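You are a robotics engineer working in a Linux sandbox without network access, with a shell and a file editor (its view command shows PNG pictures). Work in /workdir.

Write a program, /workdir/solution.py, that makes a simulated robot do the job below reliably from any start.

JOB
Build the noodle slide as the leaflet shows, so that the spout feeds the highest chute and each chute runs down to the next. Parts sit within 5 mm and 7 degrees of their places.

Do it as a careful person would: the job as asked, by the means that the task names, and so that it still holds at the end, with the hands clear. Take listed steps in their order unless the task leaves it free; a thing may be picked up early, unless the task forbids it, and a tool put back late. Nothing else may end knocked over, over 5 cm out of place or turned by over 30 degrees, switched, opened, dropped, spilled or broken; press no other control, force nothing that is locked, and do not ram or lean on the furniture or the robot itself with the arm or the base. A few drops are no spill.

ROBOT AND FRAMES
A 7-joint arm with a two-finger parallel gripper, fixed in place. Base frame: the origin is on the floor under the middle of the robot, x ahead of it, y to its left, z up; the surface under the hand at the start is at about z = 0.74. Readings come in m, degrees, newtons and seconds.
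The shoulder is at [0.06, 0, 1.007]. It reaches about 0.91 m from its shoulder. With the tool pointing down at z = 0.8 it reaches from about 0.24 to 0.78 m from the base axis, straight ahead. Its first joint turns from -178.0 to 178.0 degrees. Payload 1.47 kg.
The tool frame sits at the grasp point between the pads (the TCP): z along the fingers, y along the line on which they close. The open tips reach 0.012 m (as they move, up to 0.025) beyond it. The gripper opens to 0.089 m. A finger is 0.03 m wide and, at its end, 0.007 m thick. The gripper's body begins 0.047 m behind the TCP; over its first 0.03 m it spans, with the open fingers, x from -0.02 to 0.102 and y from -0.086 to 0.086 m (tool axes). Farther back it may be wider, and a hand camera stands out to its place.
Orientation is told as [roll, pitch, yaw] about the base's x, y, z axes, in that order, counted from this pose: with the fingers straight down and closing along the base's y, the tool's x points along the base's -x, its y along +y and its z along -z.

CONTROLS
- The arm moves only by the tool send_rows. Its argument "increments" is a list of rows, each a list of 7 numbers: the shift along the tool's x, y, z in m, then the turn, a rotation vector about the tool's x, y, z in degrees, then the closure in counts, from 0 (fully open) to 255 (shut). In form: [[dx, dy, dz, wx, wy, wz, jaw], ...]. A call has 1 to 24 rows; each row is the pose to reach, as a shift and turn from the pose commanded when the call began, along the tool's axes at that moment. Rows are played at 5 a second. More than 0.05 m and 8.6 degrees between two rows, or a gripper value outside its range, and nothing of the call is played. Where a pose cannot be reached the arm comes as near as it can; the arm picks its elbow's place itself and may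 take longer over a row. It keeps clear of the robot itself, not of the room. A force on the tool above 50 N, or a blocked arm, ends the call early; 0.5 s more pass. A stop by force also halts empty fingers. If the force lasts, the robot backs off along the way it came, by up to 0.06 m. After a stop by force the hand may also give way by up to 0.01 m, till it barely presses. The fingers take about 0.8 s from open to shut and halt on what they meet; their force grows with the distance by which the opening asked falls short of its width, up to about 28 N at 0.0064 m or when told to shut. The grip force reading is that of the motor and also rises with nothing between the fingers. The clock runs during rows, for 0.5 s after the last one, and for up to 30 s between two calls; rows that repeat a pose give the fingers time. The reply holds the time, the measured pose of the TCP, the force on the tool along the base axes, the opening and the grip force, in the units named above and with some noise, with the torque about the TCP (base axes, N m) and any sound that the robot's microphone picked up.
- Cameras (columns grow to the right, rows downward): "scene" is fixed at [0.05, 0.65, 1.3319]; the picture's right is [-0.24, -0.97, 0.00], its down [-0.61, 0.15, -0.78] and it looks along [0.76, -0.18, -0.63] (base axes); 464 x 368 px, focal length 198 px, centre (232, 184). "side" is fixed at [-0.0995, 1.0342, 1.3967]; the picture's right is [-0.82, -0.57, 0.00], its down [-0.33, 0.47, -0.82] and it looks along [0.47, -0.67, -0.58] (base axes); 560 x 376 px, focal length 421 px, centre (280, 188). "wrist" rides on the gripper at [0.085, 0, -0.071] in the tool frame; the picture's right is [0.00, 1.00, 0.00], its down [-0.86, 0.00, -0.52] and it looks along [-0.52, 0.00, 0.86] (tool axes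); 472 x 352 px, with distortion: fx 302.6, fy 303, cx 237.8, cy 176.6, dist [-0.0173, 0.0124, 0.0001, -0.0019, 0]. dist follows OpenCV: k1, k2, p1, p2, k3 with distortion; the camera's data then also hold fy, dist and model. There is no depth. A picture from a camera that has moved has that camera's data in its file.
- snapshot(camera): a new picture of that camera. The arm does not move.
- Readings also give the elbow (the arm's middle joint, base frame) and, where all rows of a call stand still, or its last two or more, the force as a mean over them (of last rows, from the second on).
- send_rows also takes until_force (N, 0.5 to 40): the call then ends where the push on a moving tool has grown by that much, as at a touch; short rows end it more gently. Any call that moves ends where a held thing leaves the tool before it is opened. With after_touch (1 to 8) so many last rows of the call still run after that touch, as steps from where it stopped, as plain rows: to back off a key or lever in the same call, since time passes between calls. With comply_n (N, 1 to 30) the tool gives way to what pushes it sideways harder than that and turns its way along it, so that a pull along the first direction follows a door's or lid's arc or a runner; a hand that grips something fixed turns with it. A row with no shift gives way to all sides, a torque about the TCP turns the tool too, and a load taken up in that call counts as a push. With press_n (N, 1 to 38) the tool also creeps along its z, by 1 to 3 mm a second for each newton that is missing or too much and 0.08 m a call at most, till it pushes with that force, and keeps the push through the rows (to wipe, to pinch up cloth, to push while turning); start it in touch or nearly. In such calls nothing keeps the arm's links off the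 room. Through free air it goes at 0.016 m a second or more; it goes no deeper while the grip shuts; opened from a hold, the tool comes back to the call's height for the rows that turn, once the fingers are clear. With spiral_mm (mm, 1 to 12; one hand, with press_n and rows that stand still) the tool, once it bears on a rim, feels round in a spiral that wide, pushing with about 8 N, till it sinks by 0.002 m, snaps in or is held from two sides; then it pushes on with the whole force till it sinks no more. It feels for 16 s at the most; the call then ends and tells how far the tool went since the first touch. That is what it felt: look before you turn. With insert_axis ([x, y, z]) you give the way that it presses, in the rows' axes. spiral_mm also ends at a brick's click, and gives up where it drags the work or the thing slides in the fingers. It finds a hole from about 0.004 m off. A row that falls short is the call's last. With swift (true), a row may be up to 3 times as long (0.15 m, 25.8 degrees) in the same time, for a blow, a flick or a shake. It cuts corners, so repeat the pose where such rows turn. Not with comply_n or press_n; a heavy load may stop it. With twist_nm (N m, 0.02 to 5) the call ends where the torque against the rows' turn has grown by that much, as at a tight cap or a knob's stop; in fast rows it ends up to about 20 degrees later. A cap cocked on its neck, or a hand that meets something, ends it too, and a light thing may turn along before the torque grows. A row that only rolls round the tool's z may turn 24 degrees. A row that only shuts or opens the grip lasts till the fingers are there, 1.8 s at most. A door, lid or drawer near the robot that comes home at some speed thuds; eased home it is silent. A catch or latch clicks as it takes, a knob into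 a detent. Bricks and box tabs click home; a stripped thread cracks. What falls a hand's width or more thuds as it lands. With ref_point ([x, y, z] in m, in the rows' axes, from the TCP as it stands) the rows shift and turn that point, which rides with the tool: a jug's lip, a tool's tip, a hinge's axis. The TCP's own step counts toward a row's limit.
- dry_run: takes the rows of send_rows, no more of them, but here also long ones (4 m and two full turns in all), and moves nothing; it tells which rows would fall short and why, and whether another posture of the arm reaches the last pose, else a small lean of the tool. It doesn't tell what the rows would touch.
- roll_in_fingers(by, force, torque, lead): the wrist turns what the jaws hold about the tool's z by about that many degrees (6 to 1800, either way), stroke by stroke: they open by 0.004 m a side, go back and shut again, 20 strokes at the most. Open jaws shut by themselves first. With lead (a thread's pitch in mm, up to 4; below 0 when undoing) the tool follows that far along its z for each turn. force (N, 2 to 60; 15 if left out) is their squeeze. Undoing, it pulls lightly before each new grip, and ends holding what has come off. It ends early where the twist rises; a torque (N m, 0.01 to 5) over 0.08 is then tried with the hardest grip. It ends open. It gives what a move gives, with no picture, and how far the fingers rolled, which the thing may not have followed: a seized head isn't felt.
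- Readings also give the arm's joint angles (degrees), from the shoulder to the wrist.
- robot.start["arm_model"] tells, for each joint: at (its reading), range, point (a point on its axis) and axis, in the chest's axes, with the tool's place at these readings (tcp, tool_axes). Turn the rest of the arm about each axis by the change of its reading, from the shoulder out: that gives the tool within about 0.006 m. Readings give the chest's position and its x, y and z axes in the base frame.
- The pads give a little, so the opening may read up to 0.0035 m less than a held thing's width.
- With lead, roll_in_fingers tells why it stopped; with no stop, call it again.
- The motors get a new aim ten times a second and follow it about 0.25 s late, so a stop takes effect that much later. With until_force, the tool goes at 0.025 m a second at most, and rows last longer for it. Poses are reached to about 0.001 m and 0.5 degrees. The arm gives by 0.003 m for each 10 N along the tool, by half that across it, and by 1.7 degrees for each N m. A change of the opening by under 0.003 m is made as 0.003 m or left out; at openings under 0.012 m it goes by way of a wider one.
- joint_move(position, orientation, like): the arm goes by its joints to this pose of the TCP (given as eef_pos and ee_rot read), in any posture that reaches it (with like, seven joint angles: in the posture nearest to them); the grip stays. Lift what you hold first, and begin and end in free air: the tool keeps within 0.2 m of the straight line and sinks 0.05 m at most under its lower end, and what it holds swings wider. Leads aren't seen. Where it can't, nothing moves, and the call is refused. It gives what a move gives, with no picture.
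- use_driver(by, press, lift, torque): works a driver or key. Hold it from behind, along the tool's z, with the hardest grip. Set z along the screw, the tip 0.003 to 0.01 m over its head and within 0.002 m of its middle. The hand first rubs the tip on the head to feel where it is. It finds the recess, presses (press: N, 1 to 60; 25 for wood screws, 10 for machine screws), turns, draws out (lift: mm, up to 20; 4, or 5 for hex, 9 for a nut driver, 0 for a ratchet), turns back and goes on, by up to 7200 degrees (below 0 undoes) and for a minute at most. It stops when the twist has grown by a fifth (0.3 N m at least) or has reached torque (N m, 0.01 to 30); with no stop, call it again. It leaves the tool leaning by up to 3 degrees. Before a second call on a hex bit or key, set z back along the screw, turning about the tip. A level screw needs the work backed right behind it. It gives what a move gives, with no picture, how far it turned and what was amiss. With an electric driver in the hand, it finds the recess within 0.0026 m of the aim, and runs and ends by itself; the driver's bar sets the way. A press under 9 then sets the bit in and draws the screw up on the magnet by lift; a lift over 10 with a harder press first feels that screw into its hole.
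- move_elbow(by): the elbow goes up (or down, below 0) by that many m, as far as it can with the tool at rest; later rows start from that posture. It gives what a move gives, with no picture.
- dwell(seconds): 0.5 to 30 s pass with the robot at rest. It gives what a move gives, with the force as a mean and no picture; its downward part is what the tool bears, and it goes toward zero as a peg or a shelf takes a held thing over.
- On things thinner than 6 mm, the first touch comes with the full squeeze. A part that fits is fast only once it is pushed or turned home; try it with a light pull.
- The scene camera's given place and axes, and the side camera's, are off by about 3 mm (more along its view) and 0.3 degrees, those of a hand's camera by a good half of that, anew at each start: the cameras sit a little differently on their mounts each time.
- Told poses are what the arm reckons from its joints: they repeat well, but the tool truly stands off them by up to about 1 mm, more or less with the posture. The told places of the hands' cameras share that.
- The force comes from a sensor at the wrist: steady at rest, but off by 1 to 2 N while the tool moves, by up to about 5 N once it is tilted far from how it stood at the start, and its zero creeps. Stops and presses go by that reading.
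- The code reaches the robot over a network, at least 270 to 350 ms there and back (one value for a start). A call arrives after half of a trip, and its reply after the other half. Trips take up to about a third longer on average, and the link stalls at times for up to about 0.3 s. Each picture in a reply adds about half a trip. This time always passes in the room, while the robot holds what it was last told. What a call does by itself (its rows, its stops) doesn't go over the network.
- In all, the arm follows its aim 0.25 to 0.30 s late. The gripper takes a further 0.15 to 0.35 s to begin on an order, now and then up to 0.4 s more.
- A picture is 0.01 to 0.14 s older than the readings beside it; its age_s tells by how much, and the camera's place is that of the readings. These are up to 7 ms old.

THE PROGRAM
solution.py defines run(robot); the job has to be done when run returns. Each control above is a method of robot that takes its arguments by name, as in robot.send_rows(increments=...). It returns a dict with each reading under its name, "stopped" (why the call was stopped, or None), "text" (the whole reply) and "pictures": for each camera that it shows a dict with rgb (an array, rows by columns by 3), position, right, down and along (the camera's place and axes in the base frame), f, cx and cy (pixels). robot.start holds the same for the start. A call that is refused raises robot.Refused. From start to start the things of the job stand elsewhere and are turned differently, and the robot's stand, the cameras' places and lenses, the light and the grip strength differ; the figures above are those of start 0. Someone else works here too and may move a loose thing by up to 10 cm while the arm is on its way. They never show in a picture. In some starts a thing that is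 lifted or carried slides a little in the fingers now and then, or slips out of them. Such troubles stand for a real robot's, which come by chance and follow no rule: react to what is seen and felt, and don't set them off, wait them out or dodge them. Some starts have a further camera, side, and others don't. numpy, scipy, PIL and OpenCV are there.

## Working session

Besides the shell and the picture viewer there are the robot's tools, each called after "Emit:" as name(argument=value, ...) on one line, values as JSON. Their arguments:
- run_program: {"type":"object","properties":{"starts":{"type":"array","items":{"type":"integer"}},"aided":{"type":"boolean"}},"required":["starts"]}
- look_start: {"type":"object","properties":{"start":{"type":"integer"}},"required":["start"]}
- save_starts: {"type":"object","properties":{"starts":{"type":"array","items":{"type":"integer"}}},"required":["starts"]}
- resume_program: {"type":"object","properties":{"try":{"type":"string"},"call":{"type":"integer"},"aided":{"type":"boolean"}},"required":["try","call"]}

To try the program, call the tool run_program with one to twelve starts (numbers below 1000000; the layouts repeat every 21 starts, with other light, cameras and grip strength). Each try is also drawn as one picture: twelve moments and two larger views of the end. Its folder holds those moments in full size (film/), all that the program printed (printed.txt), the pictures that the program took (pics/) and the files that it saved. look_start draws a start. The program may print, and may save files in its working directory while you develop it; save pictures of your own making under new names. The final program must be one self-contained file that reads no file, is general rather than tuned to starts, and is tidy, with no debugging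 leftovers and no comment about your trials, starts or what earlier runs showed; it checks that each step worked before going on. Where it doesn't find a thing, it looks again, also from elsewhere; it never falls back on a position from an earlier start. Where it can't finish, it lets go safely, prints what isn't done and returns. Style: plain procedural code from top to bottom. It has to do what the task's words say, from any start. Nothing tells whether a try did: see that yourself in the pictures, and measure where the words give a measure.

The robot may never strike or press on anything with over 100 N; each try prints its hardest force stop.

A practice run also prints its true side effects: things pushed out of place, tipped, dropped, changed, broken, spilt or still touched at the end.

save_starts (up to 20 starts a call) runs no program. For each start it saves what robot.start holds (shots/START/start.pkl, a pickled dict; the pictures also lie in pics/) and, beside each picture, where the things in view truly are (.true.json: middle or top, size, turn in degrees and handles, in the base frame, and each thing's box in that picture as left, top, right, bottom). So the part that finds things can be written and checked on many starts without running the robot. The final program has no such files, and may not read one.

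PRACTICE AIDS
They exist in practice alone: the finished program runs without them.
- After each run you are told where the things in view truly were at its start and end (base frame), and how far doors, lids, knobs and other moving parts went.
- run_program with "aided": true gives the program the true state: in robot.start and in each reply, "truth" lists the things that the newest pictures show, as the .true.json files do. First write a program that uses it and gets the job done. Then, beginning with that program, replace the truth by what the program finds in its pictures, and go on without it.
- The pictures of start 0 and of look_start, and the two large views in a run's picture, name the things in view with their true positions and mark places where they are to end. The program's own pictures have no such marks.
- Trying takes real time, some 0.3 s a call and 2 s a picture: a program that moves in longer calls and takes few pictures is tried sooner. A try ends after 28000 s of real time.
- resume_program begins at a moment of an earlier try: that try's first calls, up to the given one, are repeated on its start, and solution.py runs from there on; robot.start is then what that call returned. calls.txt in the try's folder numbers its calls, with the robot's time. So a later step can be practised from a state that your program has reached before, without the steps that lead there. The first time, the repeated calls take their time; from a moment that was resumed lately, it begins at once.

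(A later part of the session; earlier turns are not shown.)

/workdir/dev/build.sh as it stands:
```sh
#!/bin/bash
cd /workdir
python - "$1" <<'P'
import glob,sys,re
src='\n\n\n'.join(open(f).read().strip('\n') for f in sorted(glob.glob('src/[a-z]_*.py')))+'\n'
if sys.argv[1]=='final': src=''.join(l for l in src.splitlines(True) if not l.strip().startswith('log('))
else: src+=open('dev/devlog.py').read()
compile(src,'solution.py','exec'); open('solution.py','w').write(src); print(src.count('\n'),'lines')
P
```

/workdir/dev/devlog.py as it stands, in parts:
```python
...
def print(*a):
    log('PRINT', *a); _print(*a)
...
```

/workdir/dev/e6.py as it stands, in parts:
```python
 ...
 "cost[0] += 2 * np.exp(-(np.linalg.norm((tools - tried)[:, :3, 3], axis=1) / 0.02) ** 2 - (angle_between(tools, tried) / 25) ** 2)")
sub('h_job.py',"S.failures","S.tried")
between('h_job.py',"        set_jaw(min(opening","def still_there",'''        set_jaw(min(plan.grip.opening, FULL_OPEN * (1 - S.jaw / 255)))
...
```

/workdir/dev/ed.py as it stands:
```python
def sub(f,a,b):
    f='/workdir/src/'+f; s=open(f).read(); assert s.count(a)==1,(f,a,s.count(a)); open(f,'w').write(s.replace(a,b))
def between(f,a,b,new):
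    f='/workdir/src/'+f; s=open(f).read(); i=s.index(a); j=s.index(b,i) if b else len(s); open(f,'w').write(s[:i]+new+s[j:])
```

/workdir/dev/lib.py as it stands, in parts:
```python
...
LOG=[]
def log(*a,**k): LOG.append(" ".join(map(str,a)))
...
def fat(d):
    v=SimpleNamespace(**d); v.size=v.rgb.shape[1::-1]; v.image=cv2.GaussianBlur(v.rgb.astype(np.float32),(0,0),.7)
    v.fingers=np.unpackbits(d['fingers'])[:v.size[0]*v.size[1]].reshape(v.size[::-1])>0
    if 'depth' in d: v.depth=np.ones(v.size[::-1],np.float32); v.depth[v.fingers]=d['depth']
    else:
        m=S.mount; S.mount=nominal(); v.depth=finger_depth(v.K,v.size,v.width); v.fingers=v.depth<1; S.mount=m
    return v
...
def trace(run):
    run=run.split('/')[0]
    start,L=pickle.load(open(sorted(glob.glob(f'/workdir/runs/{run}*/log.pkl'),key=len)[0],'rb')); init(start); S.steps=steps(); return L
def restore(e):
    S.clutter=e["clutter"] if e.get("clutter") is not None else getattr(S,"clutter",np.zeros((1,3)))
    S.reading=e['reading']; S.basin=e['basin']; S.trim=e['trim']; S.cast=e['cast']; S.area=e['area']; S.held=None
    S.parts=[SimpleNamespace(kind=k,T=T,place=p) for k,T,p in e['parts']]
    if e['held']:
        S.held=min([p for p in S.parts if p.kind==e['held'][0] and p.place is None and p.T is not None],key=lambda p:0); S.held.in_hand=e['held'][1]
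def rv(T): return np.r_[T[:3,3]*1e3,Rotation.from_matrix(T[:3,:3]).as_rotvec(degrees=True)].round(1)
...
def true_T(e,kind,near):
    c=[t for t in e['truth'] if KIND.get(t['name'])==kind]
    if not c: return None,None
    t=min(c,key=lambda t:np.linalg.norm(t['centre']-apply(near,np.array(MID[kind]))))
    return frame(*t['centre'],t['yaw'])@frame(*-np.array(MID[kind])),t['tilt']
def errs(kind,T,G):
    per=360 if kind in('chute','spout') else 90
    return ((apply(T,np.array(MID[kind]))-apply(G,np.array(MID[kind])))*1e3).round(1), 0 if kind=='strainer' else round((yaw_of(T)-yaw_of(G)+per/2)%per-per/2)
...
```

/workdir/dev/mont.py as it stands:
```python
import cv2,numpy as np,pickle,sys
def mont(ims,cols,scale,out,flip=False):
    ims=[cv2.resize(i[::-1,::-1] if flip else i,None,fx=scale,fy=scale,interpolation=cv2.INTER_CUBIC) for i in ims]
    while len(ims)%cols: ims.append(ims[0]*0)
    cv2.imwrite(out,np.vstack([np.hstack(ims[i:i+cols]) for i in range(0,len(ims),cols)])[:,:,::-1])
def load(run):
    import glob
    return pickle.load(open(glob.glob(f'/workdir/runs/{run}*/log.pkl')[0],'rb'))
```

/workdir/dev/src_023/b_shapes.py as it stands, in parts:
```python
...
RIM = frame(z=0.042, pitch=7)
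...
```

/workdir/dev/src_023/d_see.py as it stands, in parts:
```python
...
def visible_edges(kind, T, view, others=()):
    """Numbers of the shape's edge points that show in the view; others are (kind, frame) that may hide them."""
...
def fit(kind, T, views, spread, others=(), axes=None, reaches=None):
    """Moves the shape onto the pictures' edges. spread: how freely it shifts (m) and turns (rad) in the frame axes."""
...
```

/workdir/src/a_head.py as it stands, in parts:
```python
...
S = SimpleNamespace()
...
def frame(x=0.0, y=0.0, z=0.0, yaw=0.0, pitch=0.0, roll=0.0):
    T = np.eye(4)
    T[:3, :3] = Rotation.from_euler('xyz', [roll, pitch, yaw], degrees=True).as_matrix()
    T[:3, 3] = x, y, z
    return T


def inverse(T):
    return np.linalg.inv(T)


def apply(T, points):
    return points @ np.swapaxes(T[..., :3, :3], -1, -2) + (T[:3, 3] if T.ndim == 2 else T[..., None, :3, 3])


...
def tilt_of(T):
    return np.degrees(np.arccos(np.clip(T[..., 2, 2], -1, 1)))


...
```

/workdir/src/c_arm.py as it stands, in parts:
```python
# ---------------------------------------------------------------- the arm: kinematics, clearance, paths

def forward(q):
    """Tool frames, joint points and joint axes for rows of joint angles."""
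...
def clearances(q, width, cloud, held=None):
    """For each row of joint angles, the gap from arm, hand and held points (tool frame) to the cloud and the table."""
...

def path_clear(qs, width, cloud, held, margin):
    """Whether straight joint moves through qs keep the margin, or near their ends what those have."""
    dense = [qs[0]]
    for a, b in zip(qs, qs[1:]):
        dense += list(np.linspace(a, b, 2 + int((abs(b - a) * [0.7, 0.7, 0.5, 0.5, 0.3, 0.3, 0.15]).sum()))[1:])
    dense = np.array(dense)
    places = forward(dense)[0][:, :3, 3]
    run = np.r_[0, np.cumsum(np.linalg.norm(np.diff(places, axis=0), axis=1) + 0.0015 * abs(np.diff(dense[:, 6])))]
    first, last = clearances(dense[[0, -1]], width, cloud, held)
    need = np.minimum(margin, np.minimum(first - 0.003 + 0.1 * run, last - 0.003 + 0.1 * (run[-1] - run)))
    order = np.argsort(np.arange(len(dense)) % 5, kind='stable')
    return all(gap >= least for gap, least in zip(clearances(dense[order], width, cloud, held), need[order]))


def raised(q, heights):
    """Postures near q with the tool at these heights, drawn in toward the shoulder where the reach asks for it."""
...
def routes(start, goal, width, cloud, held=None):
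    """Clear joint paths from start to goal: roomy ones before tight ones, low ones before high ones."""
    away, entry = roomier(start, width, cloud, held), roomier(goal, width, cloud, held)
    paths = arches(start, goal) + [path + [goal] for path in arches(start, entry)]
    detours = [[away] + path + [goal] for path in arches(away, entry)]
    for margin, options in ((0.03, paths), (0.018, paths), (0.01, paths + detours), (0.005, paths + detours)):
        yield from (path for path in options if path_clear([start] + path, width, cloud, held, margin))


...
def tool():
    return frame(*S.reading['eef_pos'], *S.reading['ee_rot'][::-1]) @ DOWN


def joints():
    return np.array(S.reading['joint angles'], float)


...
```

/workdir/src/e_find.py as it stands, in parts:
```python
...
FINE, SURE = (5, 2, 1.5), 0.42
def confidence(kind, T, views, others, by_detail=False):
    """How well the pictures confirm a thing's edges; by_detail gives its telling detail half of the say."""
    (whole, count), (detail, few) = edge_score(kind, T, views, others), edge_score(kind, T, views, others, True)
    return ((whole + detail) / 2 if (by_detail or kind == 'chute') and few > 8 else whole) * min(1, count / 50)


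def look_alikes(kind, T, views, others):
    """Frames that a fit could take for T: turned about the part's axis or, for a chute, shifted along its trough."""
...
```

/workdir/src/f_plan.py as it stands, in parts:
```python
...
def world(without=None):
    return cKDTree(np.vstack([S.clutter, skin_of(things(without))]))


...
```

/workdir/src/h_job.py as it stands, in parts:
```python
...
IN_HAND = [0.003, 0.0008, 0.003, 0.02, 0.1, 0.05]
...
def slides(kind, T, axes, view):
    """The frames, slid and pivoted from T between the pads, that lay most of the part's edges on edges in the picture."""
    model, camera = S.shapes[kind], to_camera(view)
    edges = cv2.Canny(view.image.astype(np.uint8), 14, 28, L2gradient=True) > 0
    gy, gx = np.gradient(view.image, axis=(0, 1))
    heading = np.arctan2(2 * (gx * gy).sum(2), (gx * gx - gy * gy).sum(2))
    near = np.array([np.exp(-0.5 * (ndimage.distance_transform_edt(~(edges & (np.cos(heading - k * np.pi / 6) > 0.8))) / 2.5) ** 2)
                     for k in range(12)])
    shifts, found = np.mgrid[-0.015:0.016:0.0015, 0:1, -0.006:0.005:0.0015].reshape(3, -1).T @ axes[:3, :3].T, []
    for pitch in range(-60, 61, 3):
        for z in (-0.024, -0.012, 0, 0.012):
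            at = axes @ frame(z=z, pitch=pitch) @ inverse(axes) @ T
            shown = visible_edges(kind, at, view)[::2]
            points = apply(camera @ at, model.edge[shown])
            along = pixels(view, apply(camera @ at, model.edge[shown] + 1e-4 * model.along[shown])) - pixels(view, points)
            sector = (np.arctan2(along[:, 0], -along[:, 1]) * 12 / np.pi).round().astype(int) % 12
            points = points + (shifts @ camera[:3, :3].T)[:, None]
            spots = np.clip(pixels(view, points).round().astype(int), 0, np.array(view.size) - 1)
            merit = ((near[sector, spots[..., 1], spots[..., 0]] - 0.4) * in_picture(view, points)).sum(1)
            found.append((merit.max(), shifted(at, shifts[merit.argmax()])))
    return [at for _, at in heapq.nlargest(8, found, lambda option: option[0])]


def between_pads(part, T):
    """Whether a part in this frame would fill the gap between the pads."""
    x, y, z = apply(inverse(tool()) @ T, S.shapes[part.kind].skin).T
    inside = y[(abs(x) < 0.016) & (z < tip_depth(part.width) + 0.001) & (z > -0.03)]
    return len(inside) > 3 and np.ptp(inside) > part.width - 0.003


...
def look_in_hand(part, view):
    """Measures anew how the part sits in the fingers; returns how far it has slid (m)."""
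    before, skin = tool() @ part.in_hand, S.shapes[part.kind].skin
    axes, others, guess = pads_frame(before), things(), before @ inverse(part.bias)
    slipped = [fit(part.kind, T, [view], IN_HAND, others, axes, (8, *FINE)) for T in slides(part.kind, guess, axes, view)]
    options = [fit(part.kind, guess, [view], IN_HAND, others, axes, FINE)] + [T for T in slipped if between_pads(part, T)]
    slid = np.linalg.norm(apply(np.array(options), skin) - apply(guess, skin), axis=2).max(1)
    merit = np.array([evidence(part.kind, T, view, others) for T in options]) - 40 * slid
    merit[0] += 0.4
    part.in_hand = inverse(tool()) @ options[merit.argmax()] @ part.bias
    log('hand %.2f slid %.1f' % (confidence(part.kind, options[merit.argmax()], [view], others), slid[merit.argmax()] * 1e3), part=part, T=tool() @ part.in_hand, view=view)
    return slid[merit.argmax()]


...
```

View /workdir/v/a.png

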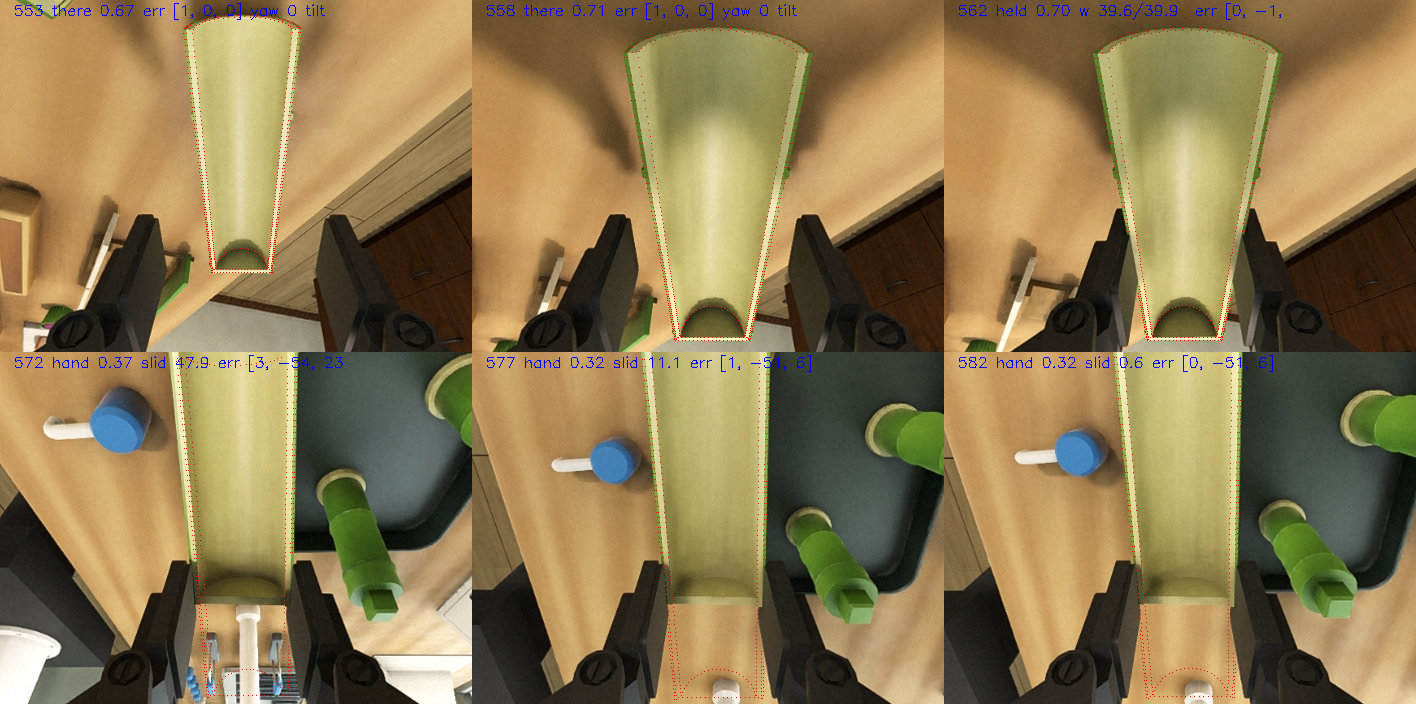

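```bash
cd /workdir/dev; cat > /tmp/e.py <<'E'
from ed import *
sub('h_job.py',"-0.015:0.016:0.0015, 0:1, -0.006:0.005:0.0015]","-0.015:0.016:0.0015, 0:1, -0.012:0.005:0.0015]")
sub('h_job.py',"""    options = [fit(part.kind, guess""","""    if part.kind == 'chute':
        slipped += [fit('chute', at, [view], IN_HAND, others, axes, (8, *FINE)) for T in slipped[:3] for at in look_alikes('chute', T, [view], others)]
    options = [fit(part.kind, guess""")
E
PYTHONPATH=. python3 /tmp/e.py; cat > x5.py <<'E'
from lib import *
# replays look_in_hand on logged views, from the logged previous state
for run in sys.argv[1].split(','):
  for r in sorted(glob.glob('/workdir/runs/'+run+'*')):
    if not os.path.exists(r+'/log.pkl'): continue
    L=trace(os.path.basename(r)); prev=None
    for e in L:
        w=e['txt'].split()
        if w[1]=='held': prev=e; bias=e['more']['bias']
        if w[1]=='hand':
            if float(w[4])>float(sys.argv[2]) or float(w[2])<.4:
                restore(e); kind=e['kind']; v=fat(e['view']); part=S.held; part.in_hand=prev['held'][1]; part.bias=bias; part.width=e['reading']['grip_width']
                t0=time.time(); look_in_hand(part,v); T=tool()@part.in_hand; G,tilt=true_T(e,kind,T)
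                print(os.path.basename(r)[-2:],kind,e['txt'][:60],'|',LOG[-1],errs(kind,T,G)[0].round(),'%.0f %.1fs'%(tilt_of(T),time.time()-t0))
            prev=e
E
python3 x5.py 028,027,022 7; cat > x6.py <<'E'
from lib import *
L=trace('028_start84')
for e in L:
    if e['clutter'] is not None: restore(e)
    if 'no route' in e['txt']: break
restore(e); held=apply(S.held.in_hand,S.shapes['chute'].skin[::3]); 
for p in S.parts: print(p.kind,None if p.T is None else rv(p.T),p.place is not None,p is S.held)
print(rv(tool()@S.held.in_hand))
E
python3 x6.py
```

```text
84 chute  572 hand 0.37 slid 47.9 err [3, -54, 23] yaw -0 tilt 22/23 | hand 0.37 slid 47.9 [  3. -54.  23.] 22 2.3s
84 chute  577 hand 0.32 slid 11.1 err [1, -51, 6] yaw -0 tilt 1/4 | hand 0.30 slid 9.1 [  1. -53.   6.] 1 2.5s
84 chute  582 hand 0.32 slid 0.6 err [0, -51, 6] yaw 0 tilt 0/4 | hand 0.55 slid 51.7 [-1. -0. -0.] 0 2.3s
90 chute  567 hand 0.77 slid 14.7 err [1, -1, -2] yaw 1 tilt 5/8 | hand 0.77 slid 14.7 [ 1. -1. -2.] 5 1.8s
91 riser  606 hand 0.42 slid 7.9 err [1, 3, 4] yaw -5 tilt 3/0 | hand 0.42 slid 7.9 [1. 3. 4.] 3 0.8s
61 chute  440 hand 0.44 slid 10.4 err [-2, 1, -1] yaw 1 tilt 5/9 | hand 0.48 slid 10.8 [-3.  0. -1.] 5 2.5s
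61 chute  448 hand 0.57 slid 58.0 err [9, 7, -27] yaw -9 tilt 20/7 | hand 0.55 slid 2.7 [-2.  2. -1.] 3 2.3s
61 chute  460 hand 0.45 slid 56.5 err [5, 3, -1] yaw 1 tilt 19/21 | hand 0.42 slid 3.7 [ 11.  -7. -27.] 2 2.1s
61 chute  470 hand 0.57 slid 55.8 err [8, 9, -26] yaw -9 tilt 19/7 | hand 0.49 slid 1.8 [-4.  3. -1.] 1 2.3s
63 tall post  902 hand 0.63 slid 7.7 err [0, -1, 0] yaw -1 tilt 0/0 | hand 0.63 slid 7.7 [ 0. -1. -0.] 0 1.2s
63 chute 1204 hand 0.66 slid 20.8 err [3, -4, 5] yaw -3 tilt 26/1 | hand 0.64 slid 1.2 [-2. -1. -0.] 1 1.8s
63 chute 1213 hand 0.69 slid 25.6 err [-3, -1, 5] yaw 1 tilt 34/25 | hand 0.68 slid 3.4 [ 4. -4.  2.] 3 1.8s
63 chute 1222 hand 0.69 slid 25.1 err [1, -3, 6] yaw -2 tilt 33/14 | hand 0.64 slid 2.3 [-5.  1.  4.] 0 2.3s
66 chute  577 hand 0.58 slid 8.6 err [-1, 0, -1] yaw -1 tilt 4/4 | hand 0.58 slid 8.6 [-1.  0. -0.] 4 2.1s
66 chute  627 hand 0.53 slid 16.6 err [1, -1, -1] yaw -1 tilt 8/13 | hand 0.53 slid 16.6 [ 1. -1. -1.] 8 2.7s
70 chute  396 hand 0.72 slid 13.1 err [-1, 0, 0] yaw -0 tilt 7/7 | hand 0.72 slid 13.1 [-1. -0.  0.] 7 2.8s
70 riser  614 hand 0.33 slid 2.1 err [-1, 0, 5] yaw -4 tilt 1/1 | hand 0.33 slid 2.1 [-1. -0.  5.] 1 0.9s
42 chute  492 hand 0.31 slid 4.7 err [-5, -1, -2] yaw -1 tilt 1/9 | hand 0.31 slid 4.7 [-5. -1. -2.] 1 2.5s
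42 chute  497 hand 0.37 slid 5.8 err [-6, 0, -4] yaw 1 tilt 3/8 | hand 0.37 slid 5.8 [-6. -0. -4.] 3 2.2s
42 chute  503 hand 0.36 slid 5.0 err [-7, 0, -4] yaw 0 tilt 3/6 | hand 0.43 slid 4.5 [-6. -2. -2.] 4 2.4s
42 chute  508 hand 0.58 slid 9.5 err [0, -1, 1] yaw -0 tilt 3/3 | hand 0.58 slid 9.5 [-0. -1.  0.] 3 2.1s
48 pump  199 hand 0.70 slid 7.8 err [0, 1, 0] yaw -0 tilt 3/4 | hand 0.70 slid 7.8 [0. 1. 0.] 3 0.8s
48 riser  530 hand 0.66 slid 17.2 err [-2, -10, 1] yaw 0 tilt 6/2 | hand 0.63 slid 0.1 [-2. -2. -1.] 0 0.9s
strainer [437.8 476.9 747.5   0.    0.  -88.7] True False
pump [559.4 520.7 747.5   0.    0.   91.3] True False
short post [429.9 386.7 753.2   0.    0.  -88.7] True False
medium post [508.5 338.5 753.2   0.    0.    1.3] True False
tall post [ 557.7  161.6  740.    -0.    -0.  -119.5] False False
chute [477.5 435.3 763.3  77.7  41.7  46.6] False True
chute [508.9 617.6 740.    0.    0.   34. ] False False
chute [550.7 716.8 740.    0.    0.  -20.8] False False
riser [438.6 117.7 740.    0.    0.  -88.5] False False
spout [ 350.5  401.3  740.    -0.    -0.  -176.3] False False
[479.4 432.4 778.4  71.4  39.6  48.6]
```

```bash
cd /workdir/dev; cat > /tmp/e.py <<'E'
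from ed import *
sub('h_job.py',"""    if part.kind == 'chute':
        slipped += [fit('chute', at, [view], IN_HAND, others, axes, (8, *FINE)) for T in slipped[:3] for at in look_alikes('chute', T, [view], others)]
""","")
between('h_job.py',"    shifts, found = np.mgrid","            shown = visible_edges(kind, at, view)[::2]",'''    span, step = (0.066, 0.002) if kind == 'chute' else (0.015, 0.0015)
    grid, found = np.mgrid[-span:span + 0.001:step, 0:1, -0.006:0.005:0.0015].reshape(3, -1).T, []
    for pitch in range(-60, 61, 3):
        for z in (-0.024, -0.012, 0, 0.012):
            pivoted = axes @ frame(z=z, pitch=pitch)
            at, shifts = pivoted @ inverse(axes) @ T, grid @ pivoted[:3, :3].T
''')
E
PYTHONPATH=. python3 /tmp/e.py; python3 x5.py 028,027,022 7; cat >> x6.py <<'E'
S.held.T=None
cloud=world(); q0=joints(); w=S.reading['grip_width']
print(w,list(clearances(q0[None],w,cloud,held)),list(clearances(q0[None],w,cloud)))
hs=[tool()[2,3]+h for h in (.01,.02,.04,.06,.09,.12)]
for q in raised(q0,hs):
    if q is not None: print(q.round(),((forward(q)[0][0]-tool())[:3,3]*1e3).round(),np.round(list(clearances(q[None],w,cloud,held))+list(clearances(q[None],w,cloud)),4))
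load=apply(tool(),held); d,i=cloud.query(load); print(cloud.data[i[d.argmin()]],load[d.argmin()], i[d.argmin()]<len(S.clutter))
E
python3 x6.py | tail -9
```

```text
84 chute  572 hand 0.37 slid 47.9 err [3, -54, 23] yaw -0 tilt 22/23 | hand 0.41 slid 91.8 [   1. -100.   11.] 35 2.3s
84 chute  577 hand 0.32 slid 11.1 err [1, -51, 6] yaw -0 tilt 1/4 | hand 0.22 slid 1.3 [  2. -59.   1.] 1 2.5s
84 chute  582 hand 0.32 slid 0.6 err [0, -51, 6] yaw 0 tilt 0/4 | hand 0.32 slid 0.6 [  0. -51.   6.] 0 2.4s
90 chute  567 hand 0.77 slid 14.7 err [1, -1, -2] yaw 1 tilt 5/8 | hand 0.77 slid 14.5 [ 1. -1. -2.] 5 2.0s
91 riser  606 hand 0.42 slid 7.9 err [1, 3, 4] yaw -5 tilt 3/0 | hand 0.42 slid 7.9 [1. 3. 4.] 3 0.6s
61 chute  440 hand 0.44 slid 10.4 err [-2, 1, -1] yaw 1 tilt 5/9 | hand 0.44 slid 10.4 [-2.  1. -1.] 5 2.0s
61 chute  448 hand 0.57 slid 58.0 err [9, 7, -27] yaw -9 tilt 20/7 | hand 0.51 slid 2.3 [-2.  2. -1.] 2 2.0s
61 chute  460 hand 0.45 slid 56.5 err [5, 3, -1] yaw 1 tilt 19/21 | hand 0.42 slid 3.7 [ 11.  -7. -27.] 2 2.1s
61 chute  470 hand 0.57 slid 55.8 err [8, 9, -26] yaw -9 tilt 19/7 | hand 0.49 slid 1.8 [-4.  3. -1.] 1 2.0s
63 tall post  902 hand 0.63 slid 7.7 err [0, -1, 0] yaw -1 tilt 0/0 | hand 0.63 slid 7.7 [ 0. -1. -0.] 0 0.9s
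63 chute 1204 hand 0.66 slid 20.8 err [3, -4, 5] yaw -3 tilt 26/1 | hand 0.64 slid 1.2 [-2. -1. -0.] 1 1.6s
63 chute 1213 hand 0.69 slid 25.6 err [-3, -1, 5] yaw 1 tilt 34/25 | hand 0.68 slid 3.4 [ 4. -4.  2.] 3 1.7s
63 chute 1222 hand 0.69 slid 25.1 err [1, -3, 6] yaw -2 tilt 33/14 | hand 0.64 slid 2.3 [-5.  1.  4.] 0 1.5s
66 chute  577 hand 0.58 slid 8.6 err [-1, 0, -1] yaw -1 tilt 4/4 | hand 0.58 slid 8.6 [-1.  0. -0.] 4 2.0s
66 chute  627 hand 0.53 slid 16.6 err [1, -1, -1] yaw -1 tilt 8/13 | hand 0.53 slid 16.6 [ 1. -1. -1.] 8 2.2s
70 chute  396 hand 0.72 slid 13.1 err [-1, 0, 0] yaw -0 tilt 7/7 | hand 0.72 slid 13.1 [-1. -0.  0.] 7 2.2s
70 riser  614 hand 0.33 slid 2.1 err [-1, 0, 5] yaw -4 tilt 1/1 | hand 0.33 slid 2.1 [-1. -0.  5.] 1 0.6s
42 chute  492 hand 0.31 slid 4.7 err [-5, -1, -2] yaw -1 tilt 1/9 | hand 0.31 slid 4.7 [-5. -1. -2.] 1 2.3s
42 chute  497 hand 0.37 slid 5.8 err [-6, 0, -4] yaw 1 tilt 3/8 | hand 0.37 slid 5.8 [-6. -0. -4.] 3 2.3s
42 chute  503 hand 0.36 slid 5.0 err [-7, 0, -4] yaw 0 tilt 3/6 | hand 0.36 slid 5.0 [-7.  0. -4.] 3 2.5s
42 chute  508 hand 0.58 slid 9.5 err [0, -1, 1] yaw -0 tilt 3/3 | hand 0.63 slid 10.6 [ 1. -0.  1.] 3 2.5s
48 pump  199 hand 0.70 slid 7.8 err [0, 1, 0] yaw -0 tilt 3/4 | hand 0.70 slid 7.9 [0. 1. 0.] 3 0.6s
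48 riser  530 hand 0.66 slid 17.2 err [-2, -10, 1] yaw 0 tilt 6/2 | hand 0.63 slid 0.1 [-2. -2. -1.] 0 0.6s
[479.4 432.4 778.4  71.4  39.6  48.6]
0.0064 [np.float64(0.00459181214813675)] [np.float64(0.018953742098795946)]
[ 24.  57.  11.  62.  30.  77. -40.] [ 0. -0. 10.] [0.0048 0.0223]
[ 24.  56.  11.  62.  30.  78. -40.] [ 0. -0. 20.] [0.0032 0.0267]
[ 24.  54.  11.  62.  30.  79. -38.] [ 0. -0. 40.] [0.0051 0.0352]
[ 24.  53.  11.  61.  30.  81. -37.] [ 0. -0. 60.] [0.0031 0.04  ]
[ 24.  52.  12.  59.  30.  84. -35.] [ 0. -0. 90.] [0.0111 0.04  ]
[ 24.  50.  12.  56.  30.  87. -33.] [  0.  -0. 120.] [0.0311 0.04  ]
[0.4958 0.347  0.7675] [0.4891 0.347  0.7685] False
```

```bash
cd /workdir/dev; cat > /tmp/e.py <<'E'
from ed import *
between('h_job.py',"    span, step = (0.066","            shown = visible_edges(kind, at, view)[::2]",'''    shifts, found = np.mgrid[-0.015:0.016:0.0015, 0:1, -0.006:0.005:0.0015].reshape(3, -1).T @ axes[:3, :3].T, []
    for pitch in range(-60, 61, 3):
        for z in (-0.024, -0.012, 0, 0.012):
            at = axes @ frame(z=z, pitch=pitch) @ inverse(axes) @ T
''')
between('h_job.py',"    slipped = [fit(part.kind","    slid = np.linalg.norm(apply(np.array(options)",'''    options = [fit(part.kind, guess, [view], IN_HAND, others, axes, FINE)]
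    far = part.kind == 'chute' and confidence('chute', options[0], [view], others) < SURE
    for x in (0, -0.03, 0.03, -0.06, 0.06)[:5 if far else 1]:
        start = guess @ RIM @ frame(x) @ inverse(RIM)
        slipped = [fit(part.kind, T, [view], IN_HAND, others, axes, (8, *FINE)) for T in slides(part.kind, start, axes, view)]
        options += [T for T in slipped if between_pads(part, T)]
''')
sub('c_arm.py',"def path_clear(qs, width, cloud, held, margin):\n    \"\"\"Whether straight joint moves through qs keep the margin, or near their ends what those have.\"\"\"",
 "def path_clear(qs, width, cloud, held, margin, ramp=0.1):\n    \"\"\"Whether straight joint moves through qs keep the margin or, near their ends, ramp up to it from what those have.\"\"\"")
sub('c_arm.py',"first - 0.003 + 0.1 * run,","first - 0.003 + ramp * run,")
between('c_arm.py',"    for margin, options in ((0.03, paths)","\n\n# ------",'''    for margin, ramp in ((0.03, 0.1), (0.018, 0.1), (0.01, 0.1), (0.005, 0.1), (0.005, 0.01)):
        yield from (path for path in paths + detours * (margin < 0.015) if path_clear([start] + path, width, cloud, held, margin, ramp))
''')
E
PYTHONPATH=. python3 /tmp/e.py; python3 x5.py 028,027_start61,022_start42 7; cat >> x6.py <<'E'
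t0=time.time(); p=next(routes(q0,np.array([44.,23,-2,115,-16,78,74]),w,cloud,held),None); print(p and [q.round() for q in p],time.time()-t0)
E
python3 x6.py | tail -1
```

```text
84 chute  572 hand 0.37 slid 47.9 err [3, -54, 23] yaw -0 tilt 22/23 | hand 0.45 slid 67.4 [  1. -34.  17.] 34 5.5s
84 chute  577 hand 0.32 slid 11.1 err [1, -51, 6] yaw -0 tilt 1/4 | hand 0.54 slid 59.3 [-1. -0. -1.] 0 5.4s
84 chute  582 hand 0.32 slid 0.6 err [0, -51, 6] yaw 0 tilt 0/4 | hand 0.55 slid 51.9 [-1. -0. -0.] 0 5.5s
90 chute  567 hand 0.77 slid 14.7 err [1, -1, -2] yaw 1 tilt 5/8 | hand 0.77 slid 14.7 [ 1. -1. -2.] 5 5.0s
91 riser  606 hand 0.42 slid 7.9 err [1, 3, 4] yaw -5 tilt 3/0 | hand 0.42 slid 7.9 [1. 3. 4.] 3 0.7s
61 chute  440 hand 0.44 slid 10.4 err [-2, 1, -1] yaw 1 tilt 5/9 | hand 0.44 slid 10.4 [-2.  1. -1.] 5 1.1s
61 chute  448 hand 0.57 slid 58.0 err [9, 7, -27] yaw -9 tilt 20/7 | hand 0.51 slid 2.3 [-2.  2. -1.] 2 1.1s
61 chute  460 hand 0.45 slid 56.5 err [5, 3, -1] yaw 1 tilt 19/21 | hand 0.42 slid 3.7 [ 11.  -7. -27.] 2 1.1s
61 chute  470 hand 0.57 slid 55.8 err [8, 9, -26] yaw -9 tilt 19/7 | hand 0.49 slid 1.8 [-4.  3. -1.] 1 1.2s
42 chute  492 hand 0.31 slid 4.7 err [-5, -1, -2] yaw -1 tilt 1/9 | hand 0.31 slid 4.7 [-5. -1. -2.] 1 5.4s
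42 chute  497 hand 0.37 slid 5.8 err [-6, 0, -4] yaw 1 tilt 3/8 | hand 0.37 slid 5.8 [-6. -0. -4.] 3 5.3s
42 chute  503 hand 0.36 slid 5.0 err [-7, 0, -4] yaw 0 tilt 3/6 | hand 0.37 slid 4.0 [-7.  0. -4.] 3 5.6s
42 chute  508 hand 0.58 slid 9.5 err [0, -1, 1] yaw -0 tilt 3/3 | hand 0.58 slid 9.5 [-0. -1.  0.] 3 5.4s
[array([ 24.,  53.,  11.,  61.,  30.,  81., -37.]), array([34., 34.,  5., 85.,  7., 87., 18.]), array([ 44.,  18.,  -2., 113., -16.,  85.,  72.]), array([ 44.,  23.,  -2., 115., -16.,  78.,  74.])] 11.485694646835327
```

```bash
cd /workdir; dev/build.sh dev; python3 -c "import solution"; cp -r src dev/src_028
```

```text
1752 lines
```

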